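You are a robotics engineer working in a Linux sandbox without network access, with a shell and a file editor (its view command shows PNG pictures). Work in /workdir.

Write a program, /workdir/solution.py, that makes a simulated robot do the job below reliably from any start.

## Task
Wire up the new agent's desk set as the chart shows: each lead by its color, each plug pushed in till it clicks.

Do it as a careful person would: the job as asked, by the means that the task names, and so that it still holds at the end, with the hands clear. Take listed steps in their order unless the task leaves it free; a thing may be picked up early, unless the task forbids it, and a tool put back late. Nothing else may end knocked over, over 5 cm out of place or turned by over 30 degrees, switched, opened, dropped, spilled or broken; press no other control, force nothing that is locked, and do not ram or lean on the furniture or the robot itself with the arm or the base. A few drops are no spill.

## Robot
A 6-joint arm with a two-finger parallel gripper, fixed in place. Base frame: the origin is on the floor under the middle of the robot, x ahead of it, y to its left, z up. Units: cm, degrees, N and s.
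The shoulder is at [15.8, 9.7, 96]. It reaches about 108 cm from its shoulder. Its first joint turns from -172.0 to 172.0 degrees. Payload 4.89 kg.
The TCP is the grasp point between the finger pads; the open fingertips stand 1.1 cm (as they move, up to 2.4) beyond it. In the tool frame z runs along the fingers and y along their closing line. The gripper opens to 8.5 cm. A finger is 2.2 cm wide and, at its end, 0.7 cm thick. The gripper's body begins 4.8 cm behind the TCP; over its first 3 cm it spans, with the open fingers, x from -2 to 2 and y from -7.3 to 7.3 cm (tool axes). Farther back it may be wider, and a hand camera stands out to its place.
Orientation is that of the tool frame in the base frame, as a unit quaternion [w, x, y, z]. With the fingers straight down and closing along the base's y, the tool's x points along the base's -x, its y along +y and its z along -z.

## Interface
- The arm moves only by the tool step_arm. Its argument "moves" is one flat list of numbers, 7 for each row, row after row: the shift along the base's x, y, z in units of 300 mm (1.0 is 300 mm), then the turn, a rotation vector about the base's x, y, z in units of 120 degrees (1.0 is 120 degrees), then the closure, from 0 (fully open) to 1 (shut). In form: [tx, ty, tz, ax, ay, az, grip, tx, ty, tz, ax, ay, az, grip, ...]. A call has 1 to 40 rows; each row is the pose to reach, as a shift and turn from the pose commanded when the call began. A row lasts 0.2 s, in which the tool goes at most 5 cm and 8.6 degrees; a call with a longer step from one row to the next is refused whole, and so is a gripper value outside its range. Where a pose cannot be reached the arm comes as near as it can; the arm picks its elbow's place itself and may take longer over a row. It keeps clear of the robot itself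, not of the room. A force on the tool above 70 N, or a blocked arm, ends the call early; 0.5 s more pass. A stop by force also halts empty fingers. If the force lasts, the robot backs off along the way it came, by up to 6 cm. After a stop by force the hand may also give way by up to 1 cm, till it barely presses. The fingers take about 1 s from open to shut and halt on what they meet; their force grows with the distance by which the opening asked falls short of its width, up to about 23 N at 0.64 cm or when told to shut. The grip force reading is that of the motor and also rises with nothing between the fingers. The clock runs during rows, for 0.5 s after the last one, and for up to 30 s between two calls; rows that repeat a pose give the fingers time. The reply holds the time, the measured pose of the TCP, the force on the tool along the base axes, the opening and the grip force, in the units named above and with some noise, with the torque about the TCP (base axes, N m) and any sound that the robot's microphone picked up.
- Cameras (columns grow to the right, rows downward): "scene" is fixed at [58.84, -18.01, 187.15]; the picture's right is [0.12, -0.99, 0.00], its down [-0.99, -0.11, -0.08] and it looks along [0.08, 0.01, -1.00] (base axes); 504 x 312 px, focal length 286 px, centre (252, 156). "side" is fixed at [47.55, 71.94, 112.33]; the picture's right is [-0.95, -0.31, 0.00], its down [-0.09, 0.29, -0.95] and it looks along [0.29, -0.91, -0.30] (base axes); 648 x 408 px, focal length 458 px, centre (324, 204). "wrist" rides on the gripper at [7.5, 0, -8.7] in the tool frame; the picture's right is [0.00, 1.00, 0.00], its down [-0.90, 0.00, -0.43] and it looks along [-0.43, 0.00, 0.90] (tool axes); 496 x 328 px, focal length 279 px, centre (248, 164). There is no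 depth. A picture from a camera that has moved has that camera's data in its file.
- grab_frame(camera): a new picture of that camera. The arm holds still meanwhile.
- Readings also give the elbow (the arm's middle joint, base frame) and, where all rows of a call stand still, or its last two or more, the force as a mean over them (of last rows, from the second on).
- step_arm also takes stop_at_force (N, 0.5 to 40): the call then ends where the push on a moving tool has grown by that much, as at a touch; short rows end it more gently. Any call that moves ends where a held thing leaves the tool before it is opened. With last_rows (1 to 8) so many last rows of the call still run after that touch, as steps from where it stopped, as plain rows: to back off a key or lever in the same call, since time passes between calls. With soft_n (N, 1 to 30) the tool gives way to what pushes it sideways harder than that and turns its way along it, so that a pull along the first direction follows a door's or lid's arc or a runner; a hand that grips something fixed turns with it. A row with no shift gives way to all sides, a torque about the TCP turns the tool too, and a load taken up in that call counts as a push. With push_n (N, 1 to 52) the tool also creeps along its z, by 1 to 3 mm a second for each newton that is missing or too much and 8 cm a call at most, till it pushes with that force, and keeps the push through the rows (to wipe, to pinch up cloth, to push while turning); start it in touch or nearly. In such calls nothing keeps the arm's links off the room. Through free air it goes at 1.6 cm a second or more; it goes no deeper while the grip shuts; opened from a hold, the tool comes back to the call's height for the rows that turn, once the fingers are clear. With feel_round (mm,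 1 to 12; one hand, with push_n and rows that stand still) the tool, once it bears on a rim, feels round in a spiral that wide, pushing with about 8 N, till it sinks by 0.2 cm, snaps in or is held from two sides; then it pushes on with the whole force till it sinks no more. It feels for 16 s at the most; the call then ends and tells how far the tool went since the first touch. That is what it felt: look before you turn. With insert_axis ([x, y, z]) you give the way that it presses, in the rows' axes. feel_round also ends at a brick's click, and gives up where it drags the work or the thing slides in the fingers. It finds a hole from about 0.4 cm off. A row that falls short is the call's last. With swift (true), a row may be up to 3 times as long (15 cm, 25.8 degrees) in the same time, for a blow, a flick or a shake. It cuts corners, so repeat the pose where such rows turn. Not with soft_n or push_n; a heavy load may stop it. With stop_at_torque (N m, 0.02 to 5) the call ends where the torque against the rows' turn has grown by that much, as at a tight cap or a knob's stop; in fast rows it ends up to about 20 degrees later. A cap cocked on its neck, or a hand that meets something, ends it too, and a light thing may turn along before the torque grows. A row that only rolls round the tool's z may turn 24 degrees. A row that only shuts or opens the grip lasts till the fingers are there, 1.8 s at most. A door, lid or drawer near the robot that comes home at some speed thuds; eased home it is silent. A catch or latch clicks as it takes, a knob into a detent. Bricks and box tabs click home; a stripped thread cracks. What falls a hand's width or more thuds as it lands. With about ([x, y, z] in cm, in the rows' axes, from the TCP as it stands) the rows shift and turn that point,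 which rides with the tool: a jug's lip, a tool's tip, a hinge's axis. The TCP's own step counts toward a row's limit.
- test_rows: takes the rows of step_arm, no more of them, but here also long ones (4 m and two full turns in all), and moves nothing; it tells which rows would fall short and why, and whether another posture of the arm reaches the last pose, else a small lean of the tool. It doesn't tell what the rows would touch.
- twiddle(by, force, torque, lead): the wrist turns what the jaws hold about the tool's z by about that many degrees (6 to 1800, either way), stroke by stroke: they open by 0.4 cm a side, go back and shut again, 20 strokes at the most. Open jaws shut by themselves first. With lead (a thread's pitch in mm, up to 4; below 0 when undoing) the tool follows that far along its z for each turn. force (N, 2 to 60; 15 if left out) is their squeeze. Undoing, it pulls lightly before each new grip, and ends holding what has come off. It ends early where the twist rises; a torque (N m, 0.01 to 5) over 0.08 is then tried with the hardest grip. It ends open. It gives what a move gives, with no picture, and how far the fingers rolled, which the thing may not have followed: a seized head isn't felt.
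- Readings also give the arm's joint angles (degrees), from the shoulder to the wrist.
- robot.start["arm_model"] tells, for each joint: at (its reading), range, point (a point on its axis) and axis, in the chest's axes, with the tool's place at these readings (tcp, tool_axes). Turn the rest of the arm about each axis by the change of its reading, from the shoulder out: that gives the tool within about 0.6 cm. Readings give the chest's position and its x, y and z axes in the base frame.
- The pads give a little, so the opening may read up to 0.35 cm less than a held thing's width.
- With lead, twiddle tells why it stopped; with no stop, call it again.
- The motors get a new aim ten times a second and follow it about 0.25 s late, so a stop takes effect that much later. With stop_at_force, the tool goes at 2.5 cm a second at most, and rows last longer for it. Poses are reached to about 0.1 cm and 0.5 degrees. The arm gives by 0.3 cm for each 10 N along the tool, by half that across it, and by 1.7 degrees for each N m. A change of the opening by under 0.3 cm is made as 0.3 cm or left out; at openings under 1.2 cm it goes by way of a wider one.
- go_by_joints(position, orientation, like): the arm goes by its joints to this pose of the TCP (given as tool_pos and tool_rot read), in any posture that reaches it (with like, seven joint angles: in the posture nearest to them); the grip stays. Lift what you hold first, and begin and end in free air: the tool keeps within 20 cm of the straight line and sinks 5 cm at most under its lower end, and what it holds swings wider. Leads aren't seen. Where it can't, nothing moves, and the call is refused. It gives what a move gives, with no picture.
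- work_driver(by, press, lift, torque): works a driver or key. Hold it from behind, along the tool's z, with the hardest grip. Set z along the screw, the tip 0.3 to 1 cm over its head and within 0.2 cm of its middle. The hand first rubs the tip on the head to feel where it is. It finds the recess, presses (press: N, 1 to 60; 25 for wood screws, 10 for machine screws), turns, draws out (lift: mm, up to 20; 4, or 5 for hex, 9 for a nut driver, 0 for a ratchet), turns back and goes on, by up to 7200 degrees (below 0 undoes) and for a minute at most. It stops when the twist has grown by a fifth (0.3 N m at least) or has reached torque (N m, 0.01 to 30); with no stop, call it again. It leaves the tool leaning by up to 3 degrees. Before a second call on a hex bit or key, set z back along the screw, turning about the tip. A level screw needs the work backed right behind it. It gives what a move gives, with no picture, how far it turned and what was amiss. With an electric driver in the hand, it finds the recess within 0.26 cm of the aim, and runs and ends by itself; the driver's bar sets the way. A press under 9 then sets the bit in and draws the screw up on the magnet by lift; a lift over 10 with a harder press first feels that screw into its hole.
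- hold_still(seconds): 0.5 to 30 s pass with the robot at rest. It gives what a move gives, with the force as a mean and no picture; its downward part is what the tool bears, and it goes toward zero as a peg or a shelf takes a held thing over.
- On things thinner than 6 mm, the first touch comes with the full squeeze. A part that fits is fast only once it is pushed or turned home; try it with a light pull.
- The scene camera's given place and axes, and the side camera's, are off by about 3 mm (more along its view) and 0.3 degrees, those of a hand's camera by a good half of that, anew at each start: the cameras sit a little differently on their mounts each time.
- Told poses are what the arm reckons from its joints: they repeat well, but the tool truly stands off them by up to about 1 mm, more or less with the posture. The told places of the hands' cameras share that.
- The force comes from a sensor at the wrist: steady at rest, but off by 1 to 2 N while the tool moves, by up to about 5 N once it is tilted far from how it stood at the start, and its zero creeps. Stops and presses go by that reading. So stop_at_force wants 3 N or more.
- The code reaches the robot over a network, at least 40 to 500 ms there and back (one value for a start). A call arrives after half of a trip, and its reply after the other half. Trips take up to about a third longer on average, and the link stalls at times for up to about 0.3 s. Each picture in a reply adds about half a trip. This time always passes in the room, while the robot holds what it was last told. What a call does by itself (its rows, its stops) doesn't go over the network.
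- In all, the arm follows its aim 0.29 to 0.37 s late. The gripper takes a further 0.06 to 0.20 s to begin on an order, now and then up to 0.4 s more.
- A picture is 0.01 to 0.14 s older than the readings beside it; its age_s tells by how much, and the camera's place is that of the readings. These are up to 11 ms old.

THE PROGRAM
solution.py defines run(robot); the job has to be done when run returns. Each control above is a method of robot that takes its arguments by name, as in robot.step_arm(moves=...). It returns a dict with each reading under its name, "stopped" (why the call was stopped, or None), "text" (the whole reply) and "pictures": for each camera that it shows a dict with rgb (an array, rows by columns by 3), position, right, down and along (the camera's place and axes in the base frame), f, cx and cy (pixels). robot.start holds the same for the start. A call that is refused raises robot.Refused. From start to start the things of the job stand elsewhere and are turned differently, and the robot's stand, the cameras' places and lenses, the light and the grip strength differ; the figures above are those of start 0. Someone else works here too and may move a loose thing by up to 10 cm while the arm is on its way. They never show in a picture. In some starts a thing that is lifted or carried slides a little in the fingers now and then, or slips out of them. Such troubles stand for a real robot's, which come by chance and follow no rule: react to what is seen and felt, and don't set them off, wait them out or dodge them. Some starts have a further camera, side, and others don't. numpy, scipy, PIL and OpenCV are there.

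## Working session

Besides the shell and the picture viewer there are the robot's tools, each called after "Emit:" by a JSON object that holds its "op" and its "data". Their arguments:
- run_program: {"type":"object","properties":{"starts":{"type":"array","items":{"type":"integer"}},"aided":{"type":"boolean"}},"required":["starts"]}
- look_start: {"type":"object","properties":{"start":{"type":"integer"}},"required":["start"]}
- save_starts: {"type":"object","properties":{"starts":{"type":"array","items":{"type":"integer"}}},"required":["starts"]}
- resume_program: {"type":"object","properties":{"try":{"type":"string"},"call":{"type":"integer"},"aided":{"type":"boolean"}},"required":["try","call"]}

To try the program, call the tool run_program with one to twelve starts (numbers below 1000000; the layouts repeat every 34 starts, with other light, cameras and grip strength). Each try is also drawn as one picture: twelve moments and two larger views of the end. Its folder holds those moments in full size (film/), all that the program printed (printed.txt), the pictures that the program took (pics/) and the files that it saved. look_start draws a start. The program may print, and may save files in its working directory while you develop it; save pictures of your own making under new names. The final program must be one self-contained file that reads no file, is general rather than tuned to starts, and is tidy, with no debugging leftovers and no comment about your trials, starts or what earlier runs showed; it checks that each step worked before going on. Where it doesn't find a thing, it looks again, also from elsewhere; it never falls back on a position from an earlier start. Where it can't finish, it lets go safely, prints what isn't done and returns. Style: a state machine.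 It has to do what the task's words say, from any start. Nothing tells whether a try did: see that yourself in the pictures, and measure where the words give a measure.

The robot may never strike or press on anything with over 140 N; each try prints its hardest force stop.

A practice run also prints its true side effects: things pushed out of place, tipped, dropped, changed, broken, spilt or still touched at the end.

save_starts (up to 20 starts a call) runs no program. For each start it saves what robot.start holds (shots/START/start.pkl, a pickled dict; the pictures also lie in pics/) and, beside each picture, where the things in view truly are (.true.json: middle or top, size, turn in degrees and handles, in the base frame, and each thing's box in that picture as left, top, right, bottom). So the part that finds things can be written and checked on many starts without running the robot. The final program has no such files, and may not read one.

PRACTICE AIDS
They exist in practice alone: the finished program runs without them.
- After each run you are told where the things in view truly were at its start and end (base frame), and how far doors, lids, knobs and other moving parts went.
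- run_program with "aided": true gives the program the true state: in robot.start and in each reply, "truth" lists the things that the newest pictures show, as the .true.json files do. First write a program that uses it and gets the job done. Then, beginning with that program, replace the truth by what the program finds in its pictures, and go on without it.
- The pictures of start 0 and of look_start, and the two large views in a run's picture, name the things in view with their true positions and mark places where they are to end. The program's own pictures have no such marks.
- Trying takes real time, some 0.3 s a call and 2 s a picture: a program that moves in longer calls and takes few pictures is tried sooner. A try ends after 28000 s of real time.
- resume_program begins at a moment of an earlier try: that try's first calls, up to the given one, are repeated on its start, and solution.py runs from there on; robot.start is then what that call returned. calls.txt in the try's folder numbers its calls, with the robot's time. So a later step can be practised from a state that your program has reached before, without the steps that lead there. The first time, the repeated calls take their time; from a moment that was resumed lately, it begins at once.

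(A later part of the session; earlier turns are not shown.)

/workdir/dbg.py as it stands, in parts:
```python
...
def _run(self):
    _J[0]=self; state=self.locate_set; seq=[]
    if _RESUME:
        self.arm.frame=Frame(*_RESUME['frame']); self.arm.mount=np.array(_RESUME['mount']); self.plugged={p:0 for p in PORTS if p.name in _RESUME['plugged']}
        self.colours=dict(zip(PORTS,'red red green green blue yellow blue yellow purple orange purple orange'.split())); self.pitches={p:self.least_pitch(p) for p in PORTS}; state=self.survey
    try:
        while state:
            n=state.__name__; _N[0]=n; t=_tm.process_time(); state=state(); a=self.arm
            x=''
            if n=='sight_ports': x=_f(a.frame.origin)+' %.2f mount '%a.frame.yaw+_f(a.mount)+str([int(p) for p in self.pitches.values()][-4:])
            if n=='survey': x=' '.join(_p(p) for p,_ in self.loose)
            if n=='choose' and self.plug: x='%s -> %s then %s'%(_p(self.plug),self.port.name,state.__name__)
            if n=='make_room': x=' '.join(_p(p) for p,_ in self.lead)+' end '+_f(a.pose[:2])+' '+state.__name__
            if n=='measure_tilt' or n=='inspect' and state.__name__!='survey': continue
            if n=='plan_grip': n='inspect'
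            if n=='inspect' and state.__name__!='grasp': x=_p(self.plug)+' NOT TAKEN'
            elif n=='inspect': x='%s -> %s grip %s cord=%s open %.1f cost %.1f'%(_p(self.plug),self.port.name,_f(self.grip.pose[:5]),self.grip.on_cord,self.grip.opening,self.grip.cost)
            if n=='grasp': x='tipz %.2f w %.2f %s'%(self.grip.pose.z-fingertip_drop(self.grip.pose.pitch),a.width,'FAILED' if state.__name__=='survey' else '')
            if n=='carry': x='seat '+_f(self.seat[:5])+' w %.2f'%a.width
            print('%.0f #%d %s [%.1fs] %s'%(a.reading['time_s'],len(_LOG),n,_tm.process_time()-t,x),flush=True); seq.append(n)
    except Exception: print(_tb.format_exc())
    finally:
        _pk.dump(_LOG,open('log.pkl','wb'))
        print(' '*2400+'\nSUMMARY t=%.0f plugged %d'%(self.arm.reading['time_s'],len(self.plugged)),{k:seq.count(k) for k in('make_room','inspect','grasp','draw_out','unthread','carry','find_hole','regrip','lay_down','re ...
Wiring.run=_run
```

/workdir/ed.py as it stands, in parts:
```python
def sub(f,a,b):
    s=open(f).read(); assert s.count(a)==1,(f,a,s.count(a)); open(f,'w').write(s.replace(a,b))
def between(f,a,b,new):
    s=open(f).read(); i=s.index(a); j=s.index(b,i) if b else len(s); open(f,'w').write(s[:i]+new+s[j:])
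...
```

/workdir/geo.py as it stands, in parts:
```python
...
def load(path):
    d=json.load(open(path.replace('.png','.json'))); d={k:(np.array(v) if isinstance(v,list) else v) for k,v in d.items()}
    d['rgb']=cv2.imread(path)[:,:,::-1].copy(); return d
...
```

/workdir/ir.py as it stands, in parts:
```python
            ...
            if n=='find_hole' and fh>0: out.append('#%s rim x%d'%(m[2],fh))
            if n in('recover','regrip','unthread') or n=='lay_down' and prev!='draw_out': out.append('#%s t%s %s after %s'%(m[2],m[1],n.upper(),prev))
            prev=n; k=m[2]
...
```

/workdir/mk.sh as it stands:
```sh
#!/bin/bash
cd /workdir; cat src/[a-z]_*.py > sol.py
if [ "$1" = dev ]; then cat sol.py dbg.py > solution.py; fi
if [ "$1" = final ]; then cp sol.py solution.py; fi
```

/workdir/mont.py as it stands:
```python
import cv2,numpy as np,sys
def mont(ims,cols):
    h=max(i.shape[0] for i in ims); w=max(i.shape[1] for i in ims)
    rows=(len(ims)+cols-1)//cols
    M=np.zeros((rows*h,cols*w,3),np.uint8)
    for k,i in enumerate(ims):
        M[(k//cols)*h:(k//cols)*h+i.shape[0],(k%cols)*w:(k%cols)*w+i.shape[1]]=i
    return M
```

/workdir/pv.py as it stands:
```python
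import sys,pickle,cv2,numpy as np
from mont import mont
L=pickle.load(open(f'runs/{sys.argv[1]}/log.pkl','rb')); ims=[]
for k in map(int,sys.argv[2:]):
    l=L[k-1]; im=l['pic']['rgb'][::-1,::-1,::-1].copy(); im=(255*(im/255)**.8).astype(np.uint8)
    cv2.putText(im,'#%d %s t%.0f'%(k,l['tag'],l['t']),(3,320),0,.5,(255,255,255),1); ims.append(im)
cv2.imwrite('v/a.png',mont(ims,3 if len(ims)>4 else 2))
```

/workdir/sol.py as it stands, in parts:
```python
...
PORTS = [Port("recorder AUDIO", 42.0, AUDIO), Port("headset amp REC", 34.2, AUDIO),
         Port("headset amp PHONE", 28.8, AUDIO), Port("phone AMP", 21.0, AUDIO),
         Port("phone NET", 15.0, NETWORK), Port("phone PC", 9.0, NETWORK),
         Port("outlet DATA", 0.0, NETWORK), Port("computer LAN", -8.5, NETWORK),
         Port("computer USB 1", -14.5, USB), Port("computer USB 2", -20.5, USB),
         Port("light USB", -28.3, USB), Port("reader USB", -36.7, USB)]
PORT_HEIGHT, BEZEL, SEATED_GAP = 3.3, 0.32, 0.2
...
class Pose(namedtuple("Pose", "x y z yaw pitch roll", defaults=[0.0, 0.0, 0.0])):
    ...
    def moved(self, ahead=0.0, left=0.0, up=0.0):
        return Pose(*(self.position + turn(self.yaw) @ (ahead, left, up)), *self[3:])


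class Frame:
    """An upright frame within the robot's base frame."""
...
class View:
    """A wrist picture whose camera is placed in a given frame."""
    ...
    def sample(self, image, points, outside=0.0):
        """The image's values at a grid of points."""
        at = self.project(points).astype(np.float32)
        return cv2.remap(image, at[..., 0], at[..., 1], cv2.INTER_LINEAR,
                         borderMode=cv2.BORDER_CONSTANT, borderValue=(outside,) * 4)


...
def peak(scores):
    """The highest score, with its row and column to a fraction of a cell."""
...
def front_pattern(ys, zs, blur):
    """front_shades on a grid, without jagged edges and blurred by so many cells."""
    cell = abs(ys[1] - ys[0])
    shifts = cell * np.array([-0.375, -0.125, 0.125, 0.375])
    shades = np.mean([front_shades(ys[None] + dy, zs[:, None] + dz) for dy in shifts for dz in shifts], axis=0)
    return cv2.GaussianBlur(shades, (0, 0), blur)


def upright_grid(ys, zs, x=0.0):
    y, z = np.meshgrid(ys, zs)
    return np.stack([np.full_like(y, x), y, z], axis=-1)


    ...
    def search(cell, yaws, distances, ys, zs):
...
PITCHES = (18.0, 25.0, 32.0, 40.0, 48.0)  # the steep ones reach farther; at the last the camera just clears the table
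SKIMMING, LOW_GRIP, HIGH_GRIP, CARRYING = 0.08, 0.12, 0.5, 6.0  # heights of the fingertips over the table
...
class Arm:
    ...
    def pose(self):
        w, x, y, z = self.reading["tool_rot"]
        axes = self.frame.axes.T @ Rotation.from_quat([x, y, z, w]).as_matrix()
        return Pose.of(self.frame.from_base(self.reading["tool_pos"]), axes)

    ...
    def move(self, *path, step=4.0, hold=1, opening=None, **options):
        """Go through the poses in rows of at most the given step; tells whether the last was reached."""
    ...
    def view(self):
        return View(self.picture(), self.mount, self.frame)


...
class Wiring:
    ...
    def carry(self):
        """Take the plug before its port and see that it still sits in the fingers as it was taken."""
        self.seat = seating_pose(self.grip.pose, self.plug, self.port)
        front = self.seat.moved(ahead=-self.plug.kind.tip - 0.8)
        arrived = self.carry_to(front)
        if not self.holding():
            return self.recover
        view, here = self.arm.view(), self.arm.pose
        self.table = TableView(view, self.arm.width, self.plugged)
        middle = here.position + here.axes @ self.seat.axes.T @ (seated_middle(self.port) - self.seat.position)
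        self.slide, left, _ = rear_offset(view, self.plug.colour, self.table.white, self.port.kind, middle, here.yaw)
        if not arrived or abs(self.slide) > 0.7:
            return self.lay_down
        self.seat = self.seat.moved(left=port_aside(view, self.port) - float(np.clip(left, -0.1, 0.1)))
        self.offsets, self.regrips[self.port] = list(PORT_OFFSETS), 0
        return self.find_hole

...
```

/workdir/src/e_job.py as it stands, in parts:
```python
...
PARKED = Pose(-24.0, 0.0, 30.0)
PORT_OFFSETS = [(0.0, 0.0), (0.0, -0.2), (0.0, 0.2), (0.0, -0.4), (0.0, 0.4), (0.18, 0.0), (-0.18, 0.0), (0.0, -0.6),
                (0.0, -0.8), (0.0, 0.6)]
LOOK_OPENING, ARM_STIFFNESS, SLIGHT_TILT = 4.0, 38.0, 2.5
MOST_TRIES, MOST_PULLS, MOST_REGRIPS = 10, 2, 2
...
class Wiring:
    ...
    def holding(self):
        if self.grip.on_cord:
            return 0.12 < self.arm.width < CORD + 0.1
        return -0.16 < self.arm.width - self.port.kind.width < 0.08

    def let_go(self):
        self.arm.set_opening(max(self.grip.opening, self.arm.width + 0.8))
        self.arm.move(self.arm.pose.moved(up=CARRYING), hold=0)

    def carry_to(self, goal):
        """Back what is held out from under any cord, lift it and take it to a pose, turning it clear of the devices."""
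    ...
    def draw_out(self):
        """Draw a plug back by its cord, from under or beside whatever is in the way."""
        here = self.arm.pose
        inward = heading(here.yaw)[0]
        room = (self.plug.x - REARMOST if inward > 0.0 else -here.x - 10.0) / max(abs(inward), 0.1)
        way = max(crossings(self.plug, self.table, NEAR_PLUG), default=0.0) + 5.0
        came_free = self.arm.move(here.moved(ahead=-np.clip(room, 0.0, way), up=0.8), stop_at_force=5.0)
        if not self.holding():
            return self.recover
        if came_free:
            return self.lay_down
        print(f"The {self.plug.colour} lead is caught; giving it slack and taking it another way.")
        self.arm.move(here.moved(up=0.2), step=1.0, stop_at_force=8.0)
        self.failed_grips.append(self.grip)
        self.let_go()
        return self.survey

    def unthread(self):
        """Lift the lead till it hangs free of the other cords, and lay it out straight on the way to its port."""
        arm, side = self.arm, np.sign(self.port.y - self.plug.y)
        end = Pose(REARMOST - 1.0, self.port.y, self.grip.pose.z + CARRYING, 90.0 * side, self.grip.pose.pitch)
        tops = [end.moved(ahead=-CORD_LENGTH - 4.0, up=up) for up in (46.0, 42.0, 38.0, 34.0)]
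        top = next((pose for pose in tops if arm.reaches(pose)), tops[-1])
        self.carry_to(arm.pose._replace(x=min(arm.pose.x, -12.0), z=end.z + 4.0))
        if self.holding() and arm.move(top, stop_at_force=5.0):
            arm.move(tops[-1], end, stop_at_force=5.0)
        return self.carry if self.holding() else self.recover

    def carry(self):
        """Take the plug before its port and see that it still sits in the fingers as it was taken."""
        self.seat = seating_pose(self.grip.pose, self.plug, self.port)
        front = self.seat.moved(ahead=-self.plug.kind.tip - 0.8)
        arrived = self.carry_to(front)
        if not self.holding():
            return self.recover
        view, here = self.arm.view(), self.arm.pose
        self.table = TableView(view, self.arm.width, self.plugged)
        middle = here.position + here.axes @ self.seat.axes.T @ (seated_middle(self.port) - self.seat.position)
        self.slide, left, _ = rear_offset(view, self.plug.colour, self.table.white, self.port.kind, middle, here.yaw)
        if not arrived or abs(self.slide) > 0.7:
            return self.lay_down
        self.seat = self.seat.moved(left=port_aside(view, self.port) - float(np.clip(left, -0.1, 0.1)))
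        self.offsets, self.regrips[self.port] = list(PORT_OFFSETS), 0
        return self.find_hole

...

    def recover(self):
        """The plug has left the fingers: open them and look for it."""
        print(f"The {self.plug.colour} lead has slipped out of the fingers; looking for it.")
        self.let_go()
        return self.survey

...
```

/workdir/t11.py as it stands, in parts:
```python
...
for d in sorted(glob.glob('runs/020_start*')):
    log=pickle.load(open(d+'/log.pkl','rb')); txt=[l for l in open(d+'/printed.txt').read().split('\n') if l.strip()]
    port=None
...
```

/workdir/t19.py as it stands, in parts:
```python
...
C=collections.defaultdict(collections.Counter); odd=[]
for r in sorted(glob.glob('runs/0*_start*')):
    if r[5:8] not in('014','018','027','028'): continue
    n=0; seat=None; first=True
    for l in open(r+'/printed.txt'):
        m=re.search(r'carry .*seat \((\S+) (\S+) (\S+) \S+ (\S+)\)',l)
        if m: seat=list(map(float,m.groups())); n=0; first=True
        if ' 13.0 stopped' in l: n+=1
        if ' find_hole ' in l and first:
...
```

```bash
cd /workdir && cat > t20.py <<'EOF'
import glob,re,pickle,numpy as np,cv2
import sol; from sol import *
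def aside(view,port):
    cell, margin = 0.03, 12
    across, up = (round((size / 2 + 0.2) / cell) + margin for size in port.kind.hole)
    ys, zs = port.y - cell * np.arange(-across, across + 1), PORT_HEIGHT + cell * np.arange(up, -margin - 2, -1)
    pattern = front_pattern(ys, zs, 2.0)[margin:-margin, margin:-margin]
    seen = view.sample(view.grey, upright_grid(ys, zs))
    score, row, column = peak(cv2.matchTemplate(seen, pattern, cv2.TM_CCOEFF_NORMED))
    return score,-cell * (column - margin),-cell*(row-margin)
for r in sorted(glob.glob('runs/0*_start*')):
    if r[5:8] not in('014','018','027','028'): continue
    L=pickle.load(open(r+'/log.pkl','rb')); T=open(r+'/printed.txt').read().split('\n'); res={}
    k=None
    for i,l in enumerate(T):
        m=re.search(r'#(\d+) carry .*seat \((\S+) (\S+) (\S+) \S+ (\S+)\)',l)
        if m: k=int(m[1]); n=0; seat=list(map(float,m.groups()[1:])); rear=T[i-1].split()[-4:-2]
        if ' 13.0 stopped' in l: n+=1
        if ' find_hole ' in l and k:
            if seat[1]<-10 and (n or seat[3]>22):
                e=L[k-1]; v=View(e['pic'],e['mount'],Frame(*e['frame'])); port=min(PORTS,key=lambda p:abs(p.y-seat[1]))
                print(r[5:].replace('_start',':'),port.name[:6],'pitch %.0f n=%d z %.2f'%(seat[3],n,seat[2]),'aside %.2f %.2f up %.2f'%aside(v,port),'rear',*rear,'dy %.2f'%(seat[1]-port.y))
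            k=None
EOF
python t20.py
```

```text
014:101 reader pitch 18 n=1 z 5.59 aside 0.95 0.01 up -0.03 rear 0.12 0.04 dy -0.03
014:75 comput pitch 18 n=1 z 5.59 aside 0.97 -0.00 up -0.03 rear 0.12 0.00 dy 0.00
014:82 light  pitch 18 n=1 z 5.62 aside 0.97 -0.08 up -0.06 rear -0.08 0.04 dy -0.12
014:88 light  pitch 18 n=1 z 5.62 aside 0.96 -0.02 up -0.01 rear 0.04 0.08 dy -0.10
018:505003 light  pitch 18 n=1 z 5.59 aside 0.96 -0.02 up -0.02 rear 0.00 0.08 dy -0.10
018:56239 comput pitch 18 n=1 z 5.61 aside 0.95 -0.01 up -0.03 rear 0.04 0.04 dy -0.05
018:56239 light  pitch 25 n=0 z 5.70 aside 0.96 -0.02 up 0.01 rear 0.12 0.04 dy -0.06
018:56239 reader pitch 48 n=0 z 5.45 aside 0.67 -0.02 up 0.26 rear 0.23 0.00 dy 0.00
018:571339 light  pitch 25 n=0 z 5.69 aside 0.96 0.02 up -0.02 rear 0.08 0.00 dy 0.02
018:571339 reader pitch 48 n=2 z 5.36 aside 0.66 -0.04 up 0.15 rear 0.29 0.00 dy 0.00
018:643962 light  pitch 18 n=1 z 5.64 aside 0.97 0.01 up -0.05 rear 0.36 0.04 dy -0.03
018:643962 light  pitch 18 n=1 z 5.62 aside 0.96 -0.01 up -0.06 rear 0.40 0.00 dy -0.01
018:643962 light  pitch 18 n=1 z 5.58 aside 0.94 -0.02 up -0.07 rear 0.32 0.04 dy -0.06
018:643962 light  pitch 18 n=1 z 5.56 aside 0.95 0.01 up -0.04 rear 0.48 0.04 dy -0.03
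018:643962 light  pitch 18 n=1 z 5.55 aside 0.96 -0.02 up -0.04 rear 0.36 0.00 dy -0.02
018:643962 light  pitch 18 n=1 z 5.65 aside 0.95 -0.01 up -0.06 rear 0.36 0.04 dy -0.05
027:504411 light  pitch 18 n=1 z 5.65 aside 0.97 -0.03 up -0.07 rear 0.00 0.04 dy -0.07
027:56239 light  pitch 25 n=0 z 5.62 aside 0.97 -0.02 up 0.03 rear -0.04 0.04 dy -0.06
027:56239 reader pitch 48 n=1 z 5.44 aside 0.64 0.17 up 0.14 rear 0.21 0.00 dy 0.00
027:625211 light  pitch 18 n=1 z 5.63 aside 0.96 -0.03 up -0.04 rear -0.04 0.04 dy -0.07
027:637081 reader pitch 48 n=1 z 5.33 aside 0.69 0.15 up 0.26 rear 0.08 0.04 dy -0.04
027:637081 light  pitch 25 n=0 z 5.60 aside 0.96 -0.03 up -0.04 rear -0.04 0.04 dy -0.07
028:232540 light  pitch 18 n=2 z 5.61 aside 0.96 0.03 up -0.00 rear 0.08 0.08 dy -0.05
028:243241 comput pitch 18 n=1 z 5.60 aside 0.95 0.00 up -0.03 rear 0.00 0.04 dy -0.04
028:243241 light  pitch 18 n=1 z 5.64 aside 0.96 -0.01 up -0.04 rear 0.00 0.04 dy -0.05
028:297536 comput pitch 18 n=1 z 5.66 aside 0.97 0.07 up -0.02 rear 0.12 -0.08 dy 0.15
028:306139 light  pitch 25 n=0 z 5.62 aside 0.96 -0.02 up -0.01 rear 0.08 0.04 dy -0.06
028:306139 reader pitch 48 n=5 z 5.44 aside 0.67 0.01 up 0.26 rear 0.19 0.04 dy -0.04
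028:306139 reader pitch 47 n=0 z 5.41 aside 0.71 0.13 up 0.27 rear 0.19 0.04 dy 0.09
028:56239 light  pitch 25 n=0 z 5.63 aside 0.96 -0.01 up 0.00 rear 0.08 0.04 dy -0.05
028:56239 reader pitch 48 n=0 z 5.46 aside 0.75 0.02 up 0.16 rear 0.21 0.00 dy 0.02
```

```bash
cd /workdir && cat > /tmp/e2.py <<'EOF'
from ed import *
between(J,'''        if came_free:''','''    def unthread(self):''','''        return self.lay_down if came_free else self.put_back

''')
sub(J,'''        front = self.seat.moved(ahead=-self.plug.kind.tip - 0.8)
        arrived = self.carry_to(front)
        if not self.holding():
            return self.recover
''','''        lower = max(self.seat.pitch - PITCHES[1], 0.0) / 25.0  # a steep hand's camera sees the port over the plug
        arrived = self.carry_to(self.seat.moved(ahead=-self.plug.kind.tip - 0.8, up=-lower))
        if not self.holding():
            return self.recover
        if not arrived and np.linalg.norm(self.arm.pose.position - self.grip.pose.position) < CARRYING + 3.0:
            return self.put_back
''')
sub(J,'''    def recover(self):''','''    def put_back(self):
        """Another cord holds the lead: give way, lay it where it was taken, and take it another way."""
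        print(f"The {self.plug.colour} lead is caught; putting it back.")
        taken = self.grip.pose.moved(up=0.15)
        self.arm.move(taken._replace(z=max(self.arm.pose.z, taken.z)), taken, step=0.5, stop_at_force=8.0)
        self.failed_grips.append(self.grip)
        self.let_go()
        return self.survey

    def recover(self):''')
between(J,'PORT_OFFSETS =','LOOK_OPENING,','''PORT_OFFSETS = [(0.0, 0.0), (0.0, -0.2), (0.0, 0.2), (0.18, 0.0), (-0.18, 0.0), (0.0, -0.4), (0.0, 0.4), (0.0, -0.6),
                (0.0, -0.8), (0.0, 0.6)]
''')
sub('dbg.py',"'lay_down','recover')","'lay_down','put_back','recover')")
sub('ir.py',"n in('recover','regrip','unthread')","n in('recover','regrip','unthread','put_back')")
EOF
python /tmp/e2.py && ./mk.sh dev && awk 'length>120{print FILENAME": "FNR}' src/*.py; cat rs.py; sed -n '/def draw_out/,/def find_hole/p' src/e_job.py
```

```text
"""rs.py RUN pic#: dev build that resumes at that picture; prints the call number"""
import sys,pickle,os,re
l=pickle.load(open(f'runs/{sys.argv[1]}/log.pkl','rb'))[int(sys.argv[2])-1]
os.system('./mk.sh dev'); s=open('solution.py').read()
open('solution.py','w').write(s.replace('_RESUME=None','_RESUME='+repr(dict(frame=(l['frame'][0].tolist(),float(l['frame'][1])),mount=l['mount'].tolist(),plugged=l['plugged']))))
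print(l['t']); os.system(f"grep grab_frame runs/{sys.argv[1]}/calls.txt | sed -n {sys.argv[2]}p | cut -c1-100")
    def draw_out(self):
        """Draw a plug back by its cord, from under or beside whatever is in the way."""
        here = self.arm.pose
        inward = heading(here.yaw)[0]
        room = (self.plug.x - REARMOST if inward > 0.0 else -here.x - 10.0) / max(abs(inward), 0.1)
        way = max(crossings(self.plug, self.table, NEAR_PLUG), default=0.0) + 5.0
        came_free = self.arm.move(here.moved(ahead=-np.clip(room, 0.0, way), up=0.8), stop_at_force=5.0)
        if not self.holding():
            return self.recover
        return self.lay_down if came_free else self.put_back

    def unthread(self):
        """Lift the lead till it hangs free of the other cords, and lay it out straight on the way to its port."""
        arm, side = self.arm, np.sign(self.port.y - self.plug.y)
        end = Pose(REARMOST - 1.0, self.port.y, self.grip.pose.z + CARRYING, 90.0 * side, self.grip.pose.pitch)
        tops = [end.moved(ahead=-CORD_LENGTH - 4.0, up=up) for up in (46.0, 42.0, 38.0, 34.0)]
        top = next((pose for pose in tops if arm.reaches(pose)), tops[-1])
        self.carry_to(arm.pose._replace(x=min(arm.pose.x, -12.0), z=end.z + 4.0))
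        if self.holding() and arm.move(top, stop_at_force=5.0):
            arm.move(tops[-1], end, stop_at_force=5.0)
        return self.carry if self.holding() else self.recover

    def carry(self):
        """Take the plug before its port and see that it still sits in the fingers as it was taken."""
        self.seat = seating_pose(self.grip.pose, self.plug, self.port)
        lower = max(self.seat.pitch - PITCHES[1], 0.0) / 25.0  # a steep hand's camera sees the port over the plug
        arrived = self.carry_to(self.seat.moved(ahead=-self.plug.kind.tip - 0.8, up=-lower))
        if not self.holding():
            return self.recover
        if not arrived and np.linalg.norm(self.arm.pose.position - self.grip.pose.position) < CARRYING + 3.0:
            return self.put_back
        view, here = self.arm.view(), self.arm.pose
        self.table = TableView(view, self.arm.width, self.plugged)
        middle = here.position + here.axes @ self.seat.axes.T @ (seated_middle(self.port) - self.seat.position)
        self.slide, left, _ = rear_offset(view, self.plug.colour, self.table.white, self.port.kind, middle, here.yaw)
        if not arrived or abs(self.slide) > 0.7:
            return self.lay_down
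        self.seat = self.seat.moved(left=port_aside(view, self.port) - float(np.clip(left, -0.1, 0.1)))
        self.offsets, self.regrips[self.port] = list(PORT_OFFSETS), 0
        return self.find_hole

    def find_hole(self):
```

```bash
cd /workdir && python rs.py 028_start719665 73
```

```text
387 667.1 s grab_frame
666.9
```

Emit:
{"op": "resume_program", "data": {"try": "028_start719665", "call": 387}}

```text
start 719665: the program ran to its end; ended at 1244 s after 354 calls; force stops 0; side effects: none; picture: runs/029_start719665/film.png
truly, at the start (base frame, cm): red lead middle [61.6, 1.3, 74.4]; red plug middle [73.7, 3.8, 74.5], turned -92.0 degrees; red plug middle [71.9, -2.0, 74.5], turned -91.0 degrees; green lead middle [50.8, 8.8, 74.3]; green plug middle [62.4, 8.7, 74.5], turned -105.0 degrees; green plug middle [60.8, 3.0, 74.6], turned -108.0 degrees; blue lead middle [62.0, -19.8, 74.3]; blue plug middle [73.3, -22.5, 74.6], turned -119.0 degrees; blue plug middle [70.4, -27.8, 74.6], turned -119.0 degrees; yellow lead middle [57.1, -4.9, 74.4]; yellow plug middle [67.8, -5.8, 74.7], turned -115.0 degrees; yellow plug middle [67.3, -11.7, 74.6], turned -112.0 degrees; purple lead middle [60.6, -57.0, 74.3]; purple plug middle [68.1, -48.4, 74.5], turned -56.0 degrees; purple plug middle [71.4, -53.3, 74.5], turned -56.0 degrees; orange lead middle [54.8, -42.5, 74.3]
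truly, at the end (base frame, cm): red lead middle [64.8, 16.7, 75.4]; red plug middle [75.3, 21.5, 77.3], turned -90.0 degrees; red plug middle [75.4, 13.7, 77.3], turned -90.0 degrees; green lead middle [64.3, 4.5, 75.8]; green plug middle [75.3, 8.3, 77.3], turned -90.0 degrees; green plug middle [75.3, 0.5, 77.3], turned -90.0 degrees; blue lead middle [64.7, -12.9, 75.6]; blue plug middle [75.3, -5.5, 77.3], turned -89.0 degrees; blue plug middle [75.3, -20.5, 77.3], turned -90.0 degrees; yellow lead middle [65.1, -20.0, 76.1]; yellow plug middle [75.3, -11.5, 77.4], turned -89.0 degrees; yellow plug middle [75.3, -29.0, 77.3], turned -90.0 degrees; purple lead middle [64.6, -41.9, 75.7]; purple plug middle [75.1, -35.0, 77.3], turned -90.0 degrees; purple plug middle [75.1, -48.8, 77.3], turned -90.0 degrees; orange lead middle [65.2, -49.4, 75.8]
                                                                                                                                                                                                                                                                                                                                                                                                                                                                                                                                                                                                                                                                                                                                                                                                                                                                                                                                                                                                                                                                                                                                                                                                                                                                                                                                                                                                                                                                                                                                                                                             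                                                                                                                                                                                                                                                                                                                                                                                                                                                                                                                                                                                                                                                                                                                                                                                                                                                                                    
SUMMARY t=1244 plugged 12 {'inspect': 12, 'grasp': 12, 'unthread': 1, 'carry': 5, 'find_hole': 5, 'regrip': 1} []
```

```bash
cd /workdir && ./mk.sh dev; python ir.py 029 | cut -c1-1200; python pv.py 029_start719665 1 $(python - <<'EOF'
import pickle
L=pickle.load(open('runs/029_start719665/log.pkl','rb'))
c=[i+1 for i,l in enumerate(L) if l['tag']=='carry']
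print(c[2]+1,c[3]+1,c[4]-2)
EOF
)
```

```text
719665 t=1244 plugged 12  long surveys 0 | #6 yel(-14.5 12.6 34 f0.77) CORD | #6 yel(-14.5 12.6 34 f0.77) GRASPFAIL tipz 0.08 w 2.36  | #10 yel(-14.5 12.6 37 f0.74) c12.9 | #10 yel(-14.5 12.6 37 f0.74) GRASPFAIL tipz 0.50 w 2.68  | #14 yel(-13.9 13.8 45 f0.81) c16.4 | #14 yel(-13.9 13.8 45 f0.81) GRASPFAIL tipz 0.50 w 2.72  | #19 yel(-13.8 16.1 37 f0.92) CORD | #19 yel(-13.8 16.1 37 f0.92) GRASPFAIL tipz 0.08 w 2.40  | #23 yel(-13.8 16.0 40 f0.88) CORD | #23 yel(-13.8 16.0 40 f0.88) GRASPFAIL tipz 0.08 w 2.40  | #39 yel(-13.8 16.0 40 f0.92) CORD | #39 yel(-13.8 16.0 40 f0.92) GRASPFAIL tipz 0.08 w 2.36  | #44 yel(-13.9 15.9 39 f0.88) CORD | #44 yel(-13.9 15.9 39 f0.88) GRASPFAIL tipz 0.08 w 2.44  | #49 yel(-13.8 15.9 38 f0.88) c5.0 | #54 t1116 UNTHREAD after grasp | #66 t1216 REGRIP after check_ports
```

View /workdir/v/a.png

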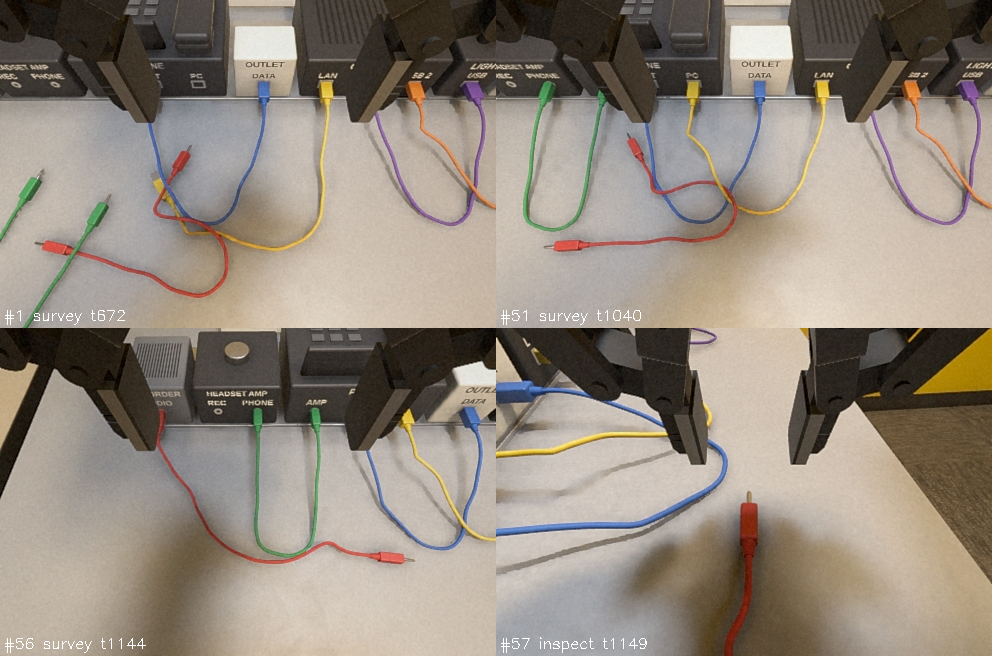

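```bash
cd /workdir && grep -B8 '#112 grasp' runs/027_start467998/printed.txt | grep -v TILT| cut -c1-150; python rs.py 027_start467998 109
```

```text
      call (-18.66 38.39 2.84) F (-0.20 -0.70 1.70) w 0.32 4.0 stopped in row 8: the force on the tool changed by as much as was aske 
908 #109 lay_down [0.4s] 
911 #110 survey [0.3s] gre(-14.9 40.2 44 f0.86)
911 #110 choose [0.1s] gre(-14.9 40.2 44 f0.86) -> headset amp PHONE then inspect
920 #112 inspect [0.1s] gre(-14.8 40.3 44 f0.93) -> headset amp PHONE grip (-17.76 37.37 2.60 48.80 6.00) cord=True open 1.6 cost 5.1
      call (-17.69 37.33 2.51) F (0.00 -0.30 0.70) w 1.6 4.0 stopped in row 8: the force on the tool changed by as much as was aske 
      fingers 0.0 at z 0.10 -> z 0.11 w 0.32 F (-0.28 -0.30 0.16)
929 #112 grasp [0.0s] tipz 0.11 w 0.32 
525 877.4 s grab_frame
877.1
```

```bash
cd /workdir && python rs.py 027_start467998 110
```

```text
541 911.3 s grab_frame
911.1
```

Emit:
{"op": "resume_program", "data": {"try": "027_start467998", "call": 541}}

```text
start 467998: the program ran to its end; ended at 1028 s after 89 calls; force stops 0; side effects: none; picture: runs/030_start467998/film.png
truly, at the start (base frame, cm): red lead middle [61.8, 0.0, 74.3]; red plug middle [71.5, 6.4, 74.5], turned -72.0 degrees; red plug middle [73.3, 0.7, 74.5], turned -72.0 degrees; green lead middle [49.2, 10.3, 74.3]; green plug middle [60.8, 9.2, 74.5], turned -110.0 degrees; green plug middle [58.7, 3.6, 74.6], turned -110.0 degrees; blue lead middle [54.6, -17.7, 74.5]; blue plug middle [66.0, -19.7, 74.7], turned -115.0 degrees; blue plug middle [63.5, -25.1, 74.6], turned -115.0 degrees; yellow lead middle [58.1, -12.4, 74.3]; yellow plug middle [68.0, -6.5, 74.6], turned -74.0 degrees; yellow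 plug middle [69.7, -12.3, 74.6], turned -74.0 degrees; purple lead middle [58.7, -57.6, 74.3]; purple plug middle [69.9, -55.9, 74.5], turned -97.0 degrees; purple plug middle [69.2, -61.9, 74.5], turned -97.0 degrees; orange lead middle [54.2, -36.2, 74.3]
truly, at the end (base frame, cm): red lead middle [64.3, 17.4, 75.7]; red plug middle [75.3, 21.5, 77.3], turned -90.0 degrees; red plug middle [75.3, 13.7, 77.3], turned -90.0 degrees; green lead middle [64.4, 3.7, 75.8]; green plug middle [75.3, 8.3, 77.3], turned -90.0 degrees; green plug middle [75.3, 0.5, 77.3], turned -90.0 degrees; blue lead middle [64.7, -12.9, 75.8]; blue plug middle [75.3, -5.5, 77.3], turned -90.0 degrees; blue plug middle [75.3, -20.5, 77.3], turned -90.0 degrees; yellow lead middle [65.0, -20.3, 75.7]; yellow plug middle [75.3, -11.5, 77.3], turned -90.0 degrees; yellow plug middle [75.3, -29.0, 77.3], turned -90.0 degrees; purple lead middle [64.6, -41.8, 75.7]; purple plug middle [75.1, -35.0, 77.3], turned -90.0 degrees; purple plug middle [75.1, -48.8, 77.3], turned -90.0 degrees; orange lead middle [64.8, -49.1, 75.8]
                                                                                                                                                                                                                                                                                                                                                                                                                                                                                                                                                                                                                                                                                                                                                                                                                                                                                                                                                                                                                                                                                                                                                                                                                                                                                                                          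                                                                                                                                                                                                                                                                                                                                                                                                                                                                                                                                                                                                                                                                                                                                                                                                                                                                                                                                                                                                                                                                                                                                                       
SUMMARY t=1028 plugged 12 {'inspect': 2, 'grasp': 2, 'draw_out': 1, 'carry': 1, 'find_hole': 1, 'put_back': 1} []
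```

```bash
cd /workdir && ./mk.sh dev; cp -r src src_030; head -24 runs/030_start467998/printed.txt | grep -v TILT | cut -c1-140; python -c "
import random; random.seed(12)
for want in (3,21,22,10,27,33,4,19,25,12,6,31):
    while True:
        n=random.randrange(100000,999999)
        if n%34==want: print(n,end=', '); break"
```

```text
923 #3 survey [1.0s] gre(-14.9 40.2 43 f0.86)
923 #3 choose [0.2s] gre(-14.9 40.2 43 f0.86) -> headset amp PHONE then inspect
933 #5 inspect [0.1s] gre(-14.8 40.3 44 f0.93) -> headset amp PHONE grip (-17.77 37.35 2.60 48.74 6.00) cord=True open 1.6 cost 5.1
      call (-17.73 37.34 2.54) F (0.20 -0.30 1.00) w 1.6 4.0 stopped in row 7: the force on the tool changed by as much as was aske 
      fingers 0.0 at z 0.08 -> z 0.08 w 0.32 F (-0.20 -0.54 -0.06)
943 #5 grasp [0.0s] tipz 0.08 w 0.32 
      call (-18.87 35.93 3.06) F (2.90 -0.40 0.40) w 0.32 5.0 stopped in row 2: the force on the tool changed by as much as was aske 
945 #5 draw_out [0.0s] 
The green lead is caught; putting it back.
950 #5 put_back [0.0s] 
953 #6 survey [0.4s] gre(-15.2 40.3 48 f0.83)
953 #6 choose [0.2s] gre(-15.2 40.3 48 f0.83) -> headset amp PHONE then inspect
962 #8 inspect [0.1s] gre(-15.1 40.4 49 f0.92) -> headset amp PHONE grip (-15.68 39.73 3.14 48.57 18.00) cord=False open 2.3 cost 5.4
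      fingers 0.9 at z 0.51 -> z 0.61 w 1.12 F (-0.30 -0.35 2.01)
      fingers 0.0 at z 0.61 -> z 0.61 w 1.12 F (-0.39 -0.02 2.69)
973 #8 grasp [0.0s] tipz 0.61 w 1.12 
      rear y=28.9 0.04 0.00 fit 0.97
984 #9 carry [0.3s] seat (-2.41 28.79 6.06 0.00 18.29) w 1.12
      call (-4.19 28.73 6.01) F (-0.70 -0.00 -0.20) w 1.12 8.0  
      call (-4.24 28.80 6.12) F (-0.40 -0.20 0.00) w 1.12 8.0  
      call (-3.21 28.84 6.05) F (-5.73 -0.06 1.10) w 1.12 13.0  
990 #9 find_hole [0.0s] 
382061, 793445, 561430, 665696, 219361, 554539, 884888, 470919, 687131, 769058, 840316, 214979, 
```

```bash
cd /workdir && ./mk.sh final && python -c "import ast;ast.parse(open('solution.py').read())" && grep -n '_LOG\|pickle\|open(' solution.py; cp solution.py final_031.py; wc -l solution.py
```

```text
1467 solution.py
```

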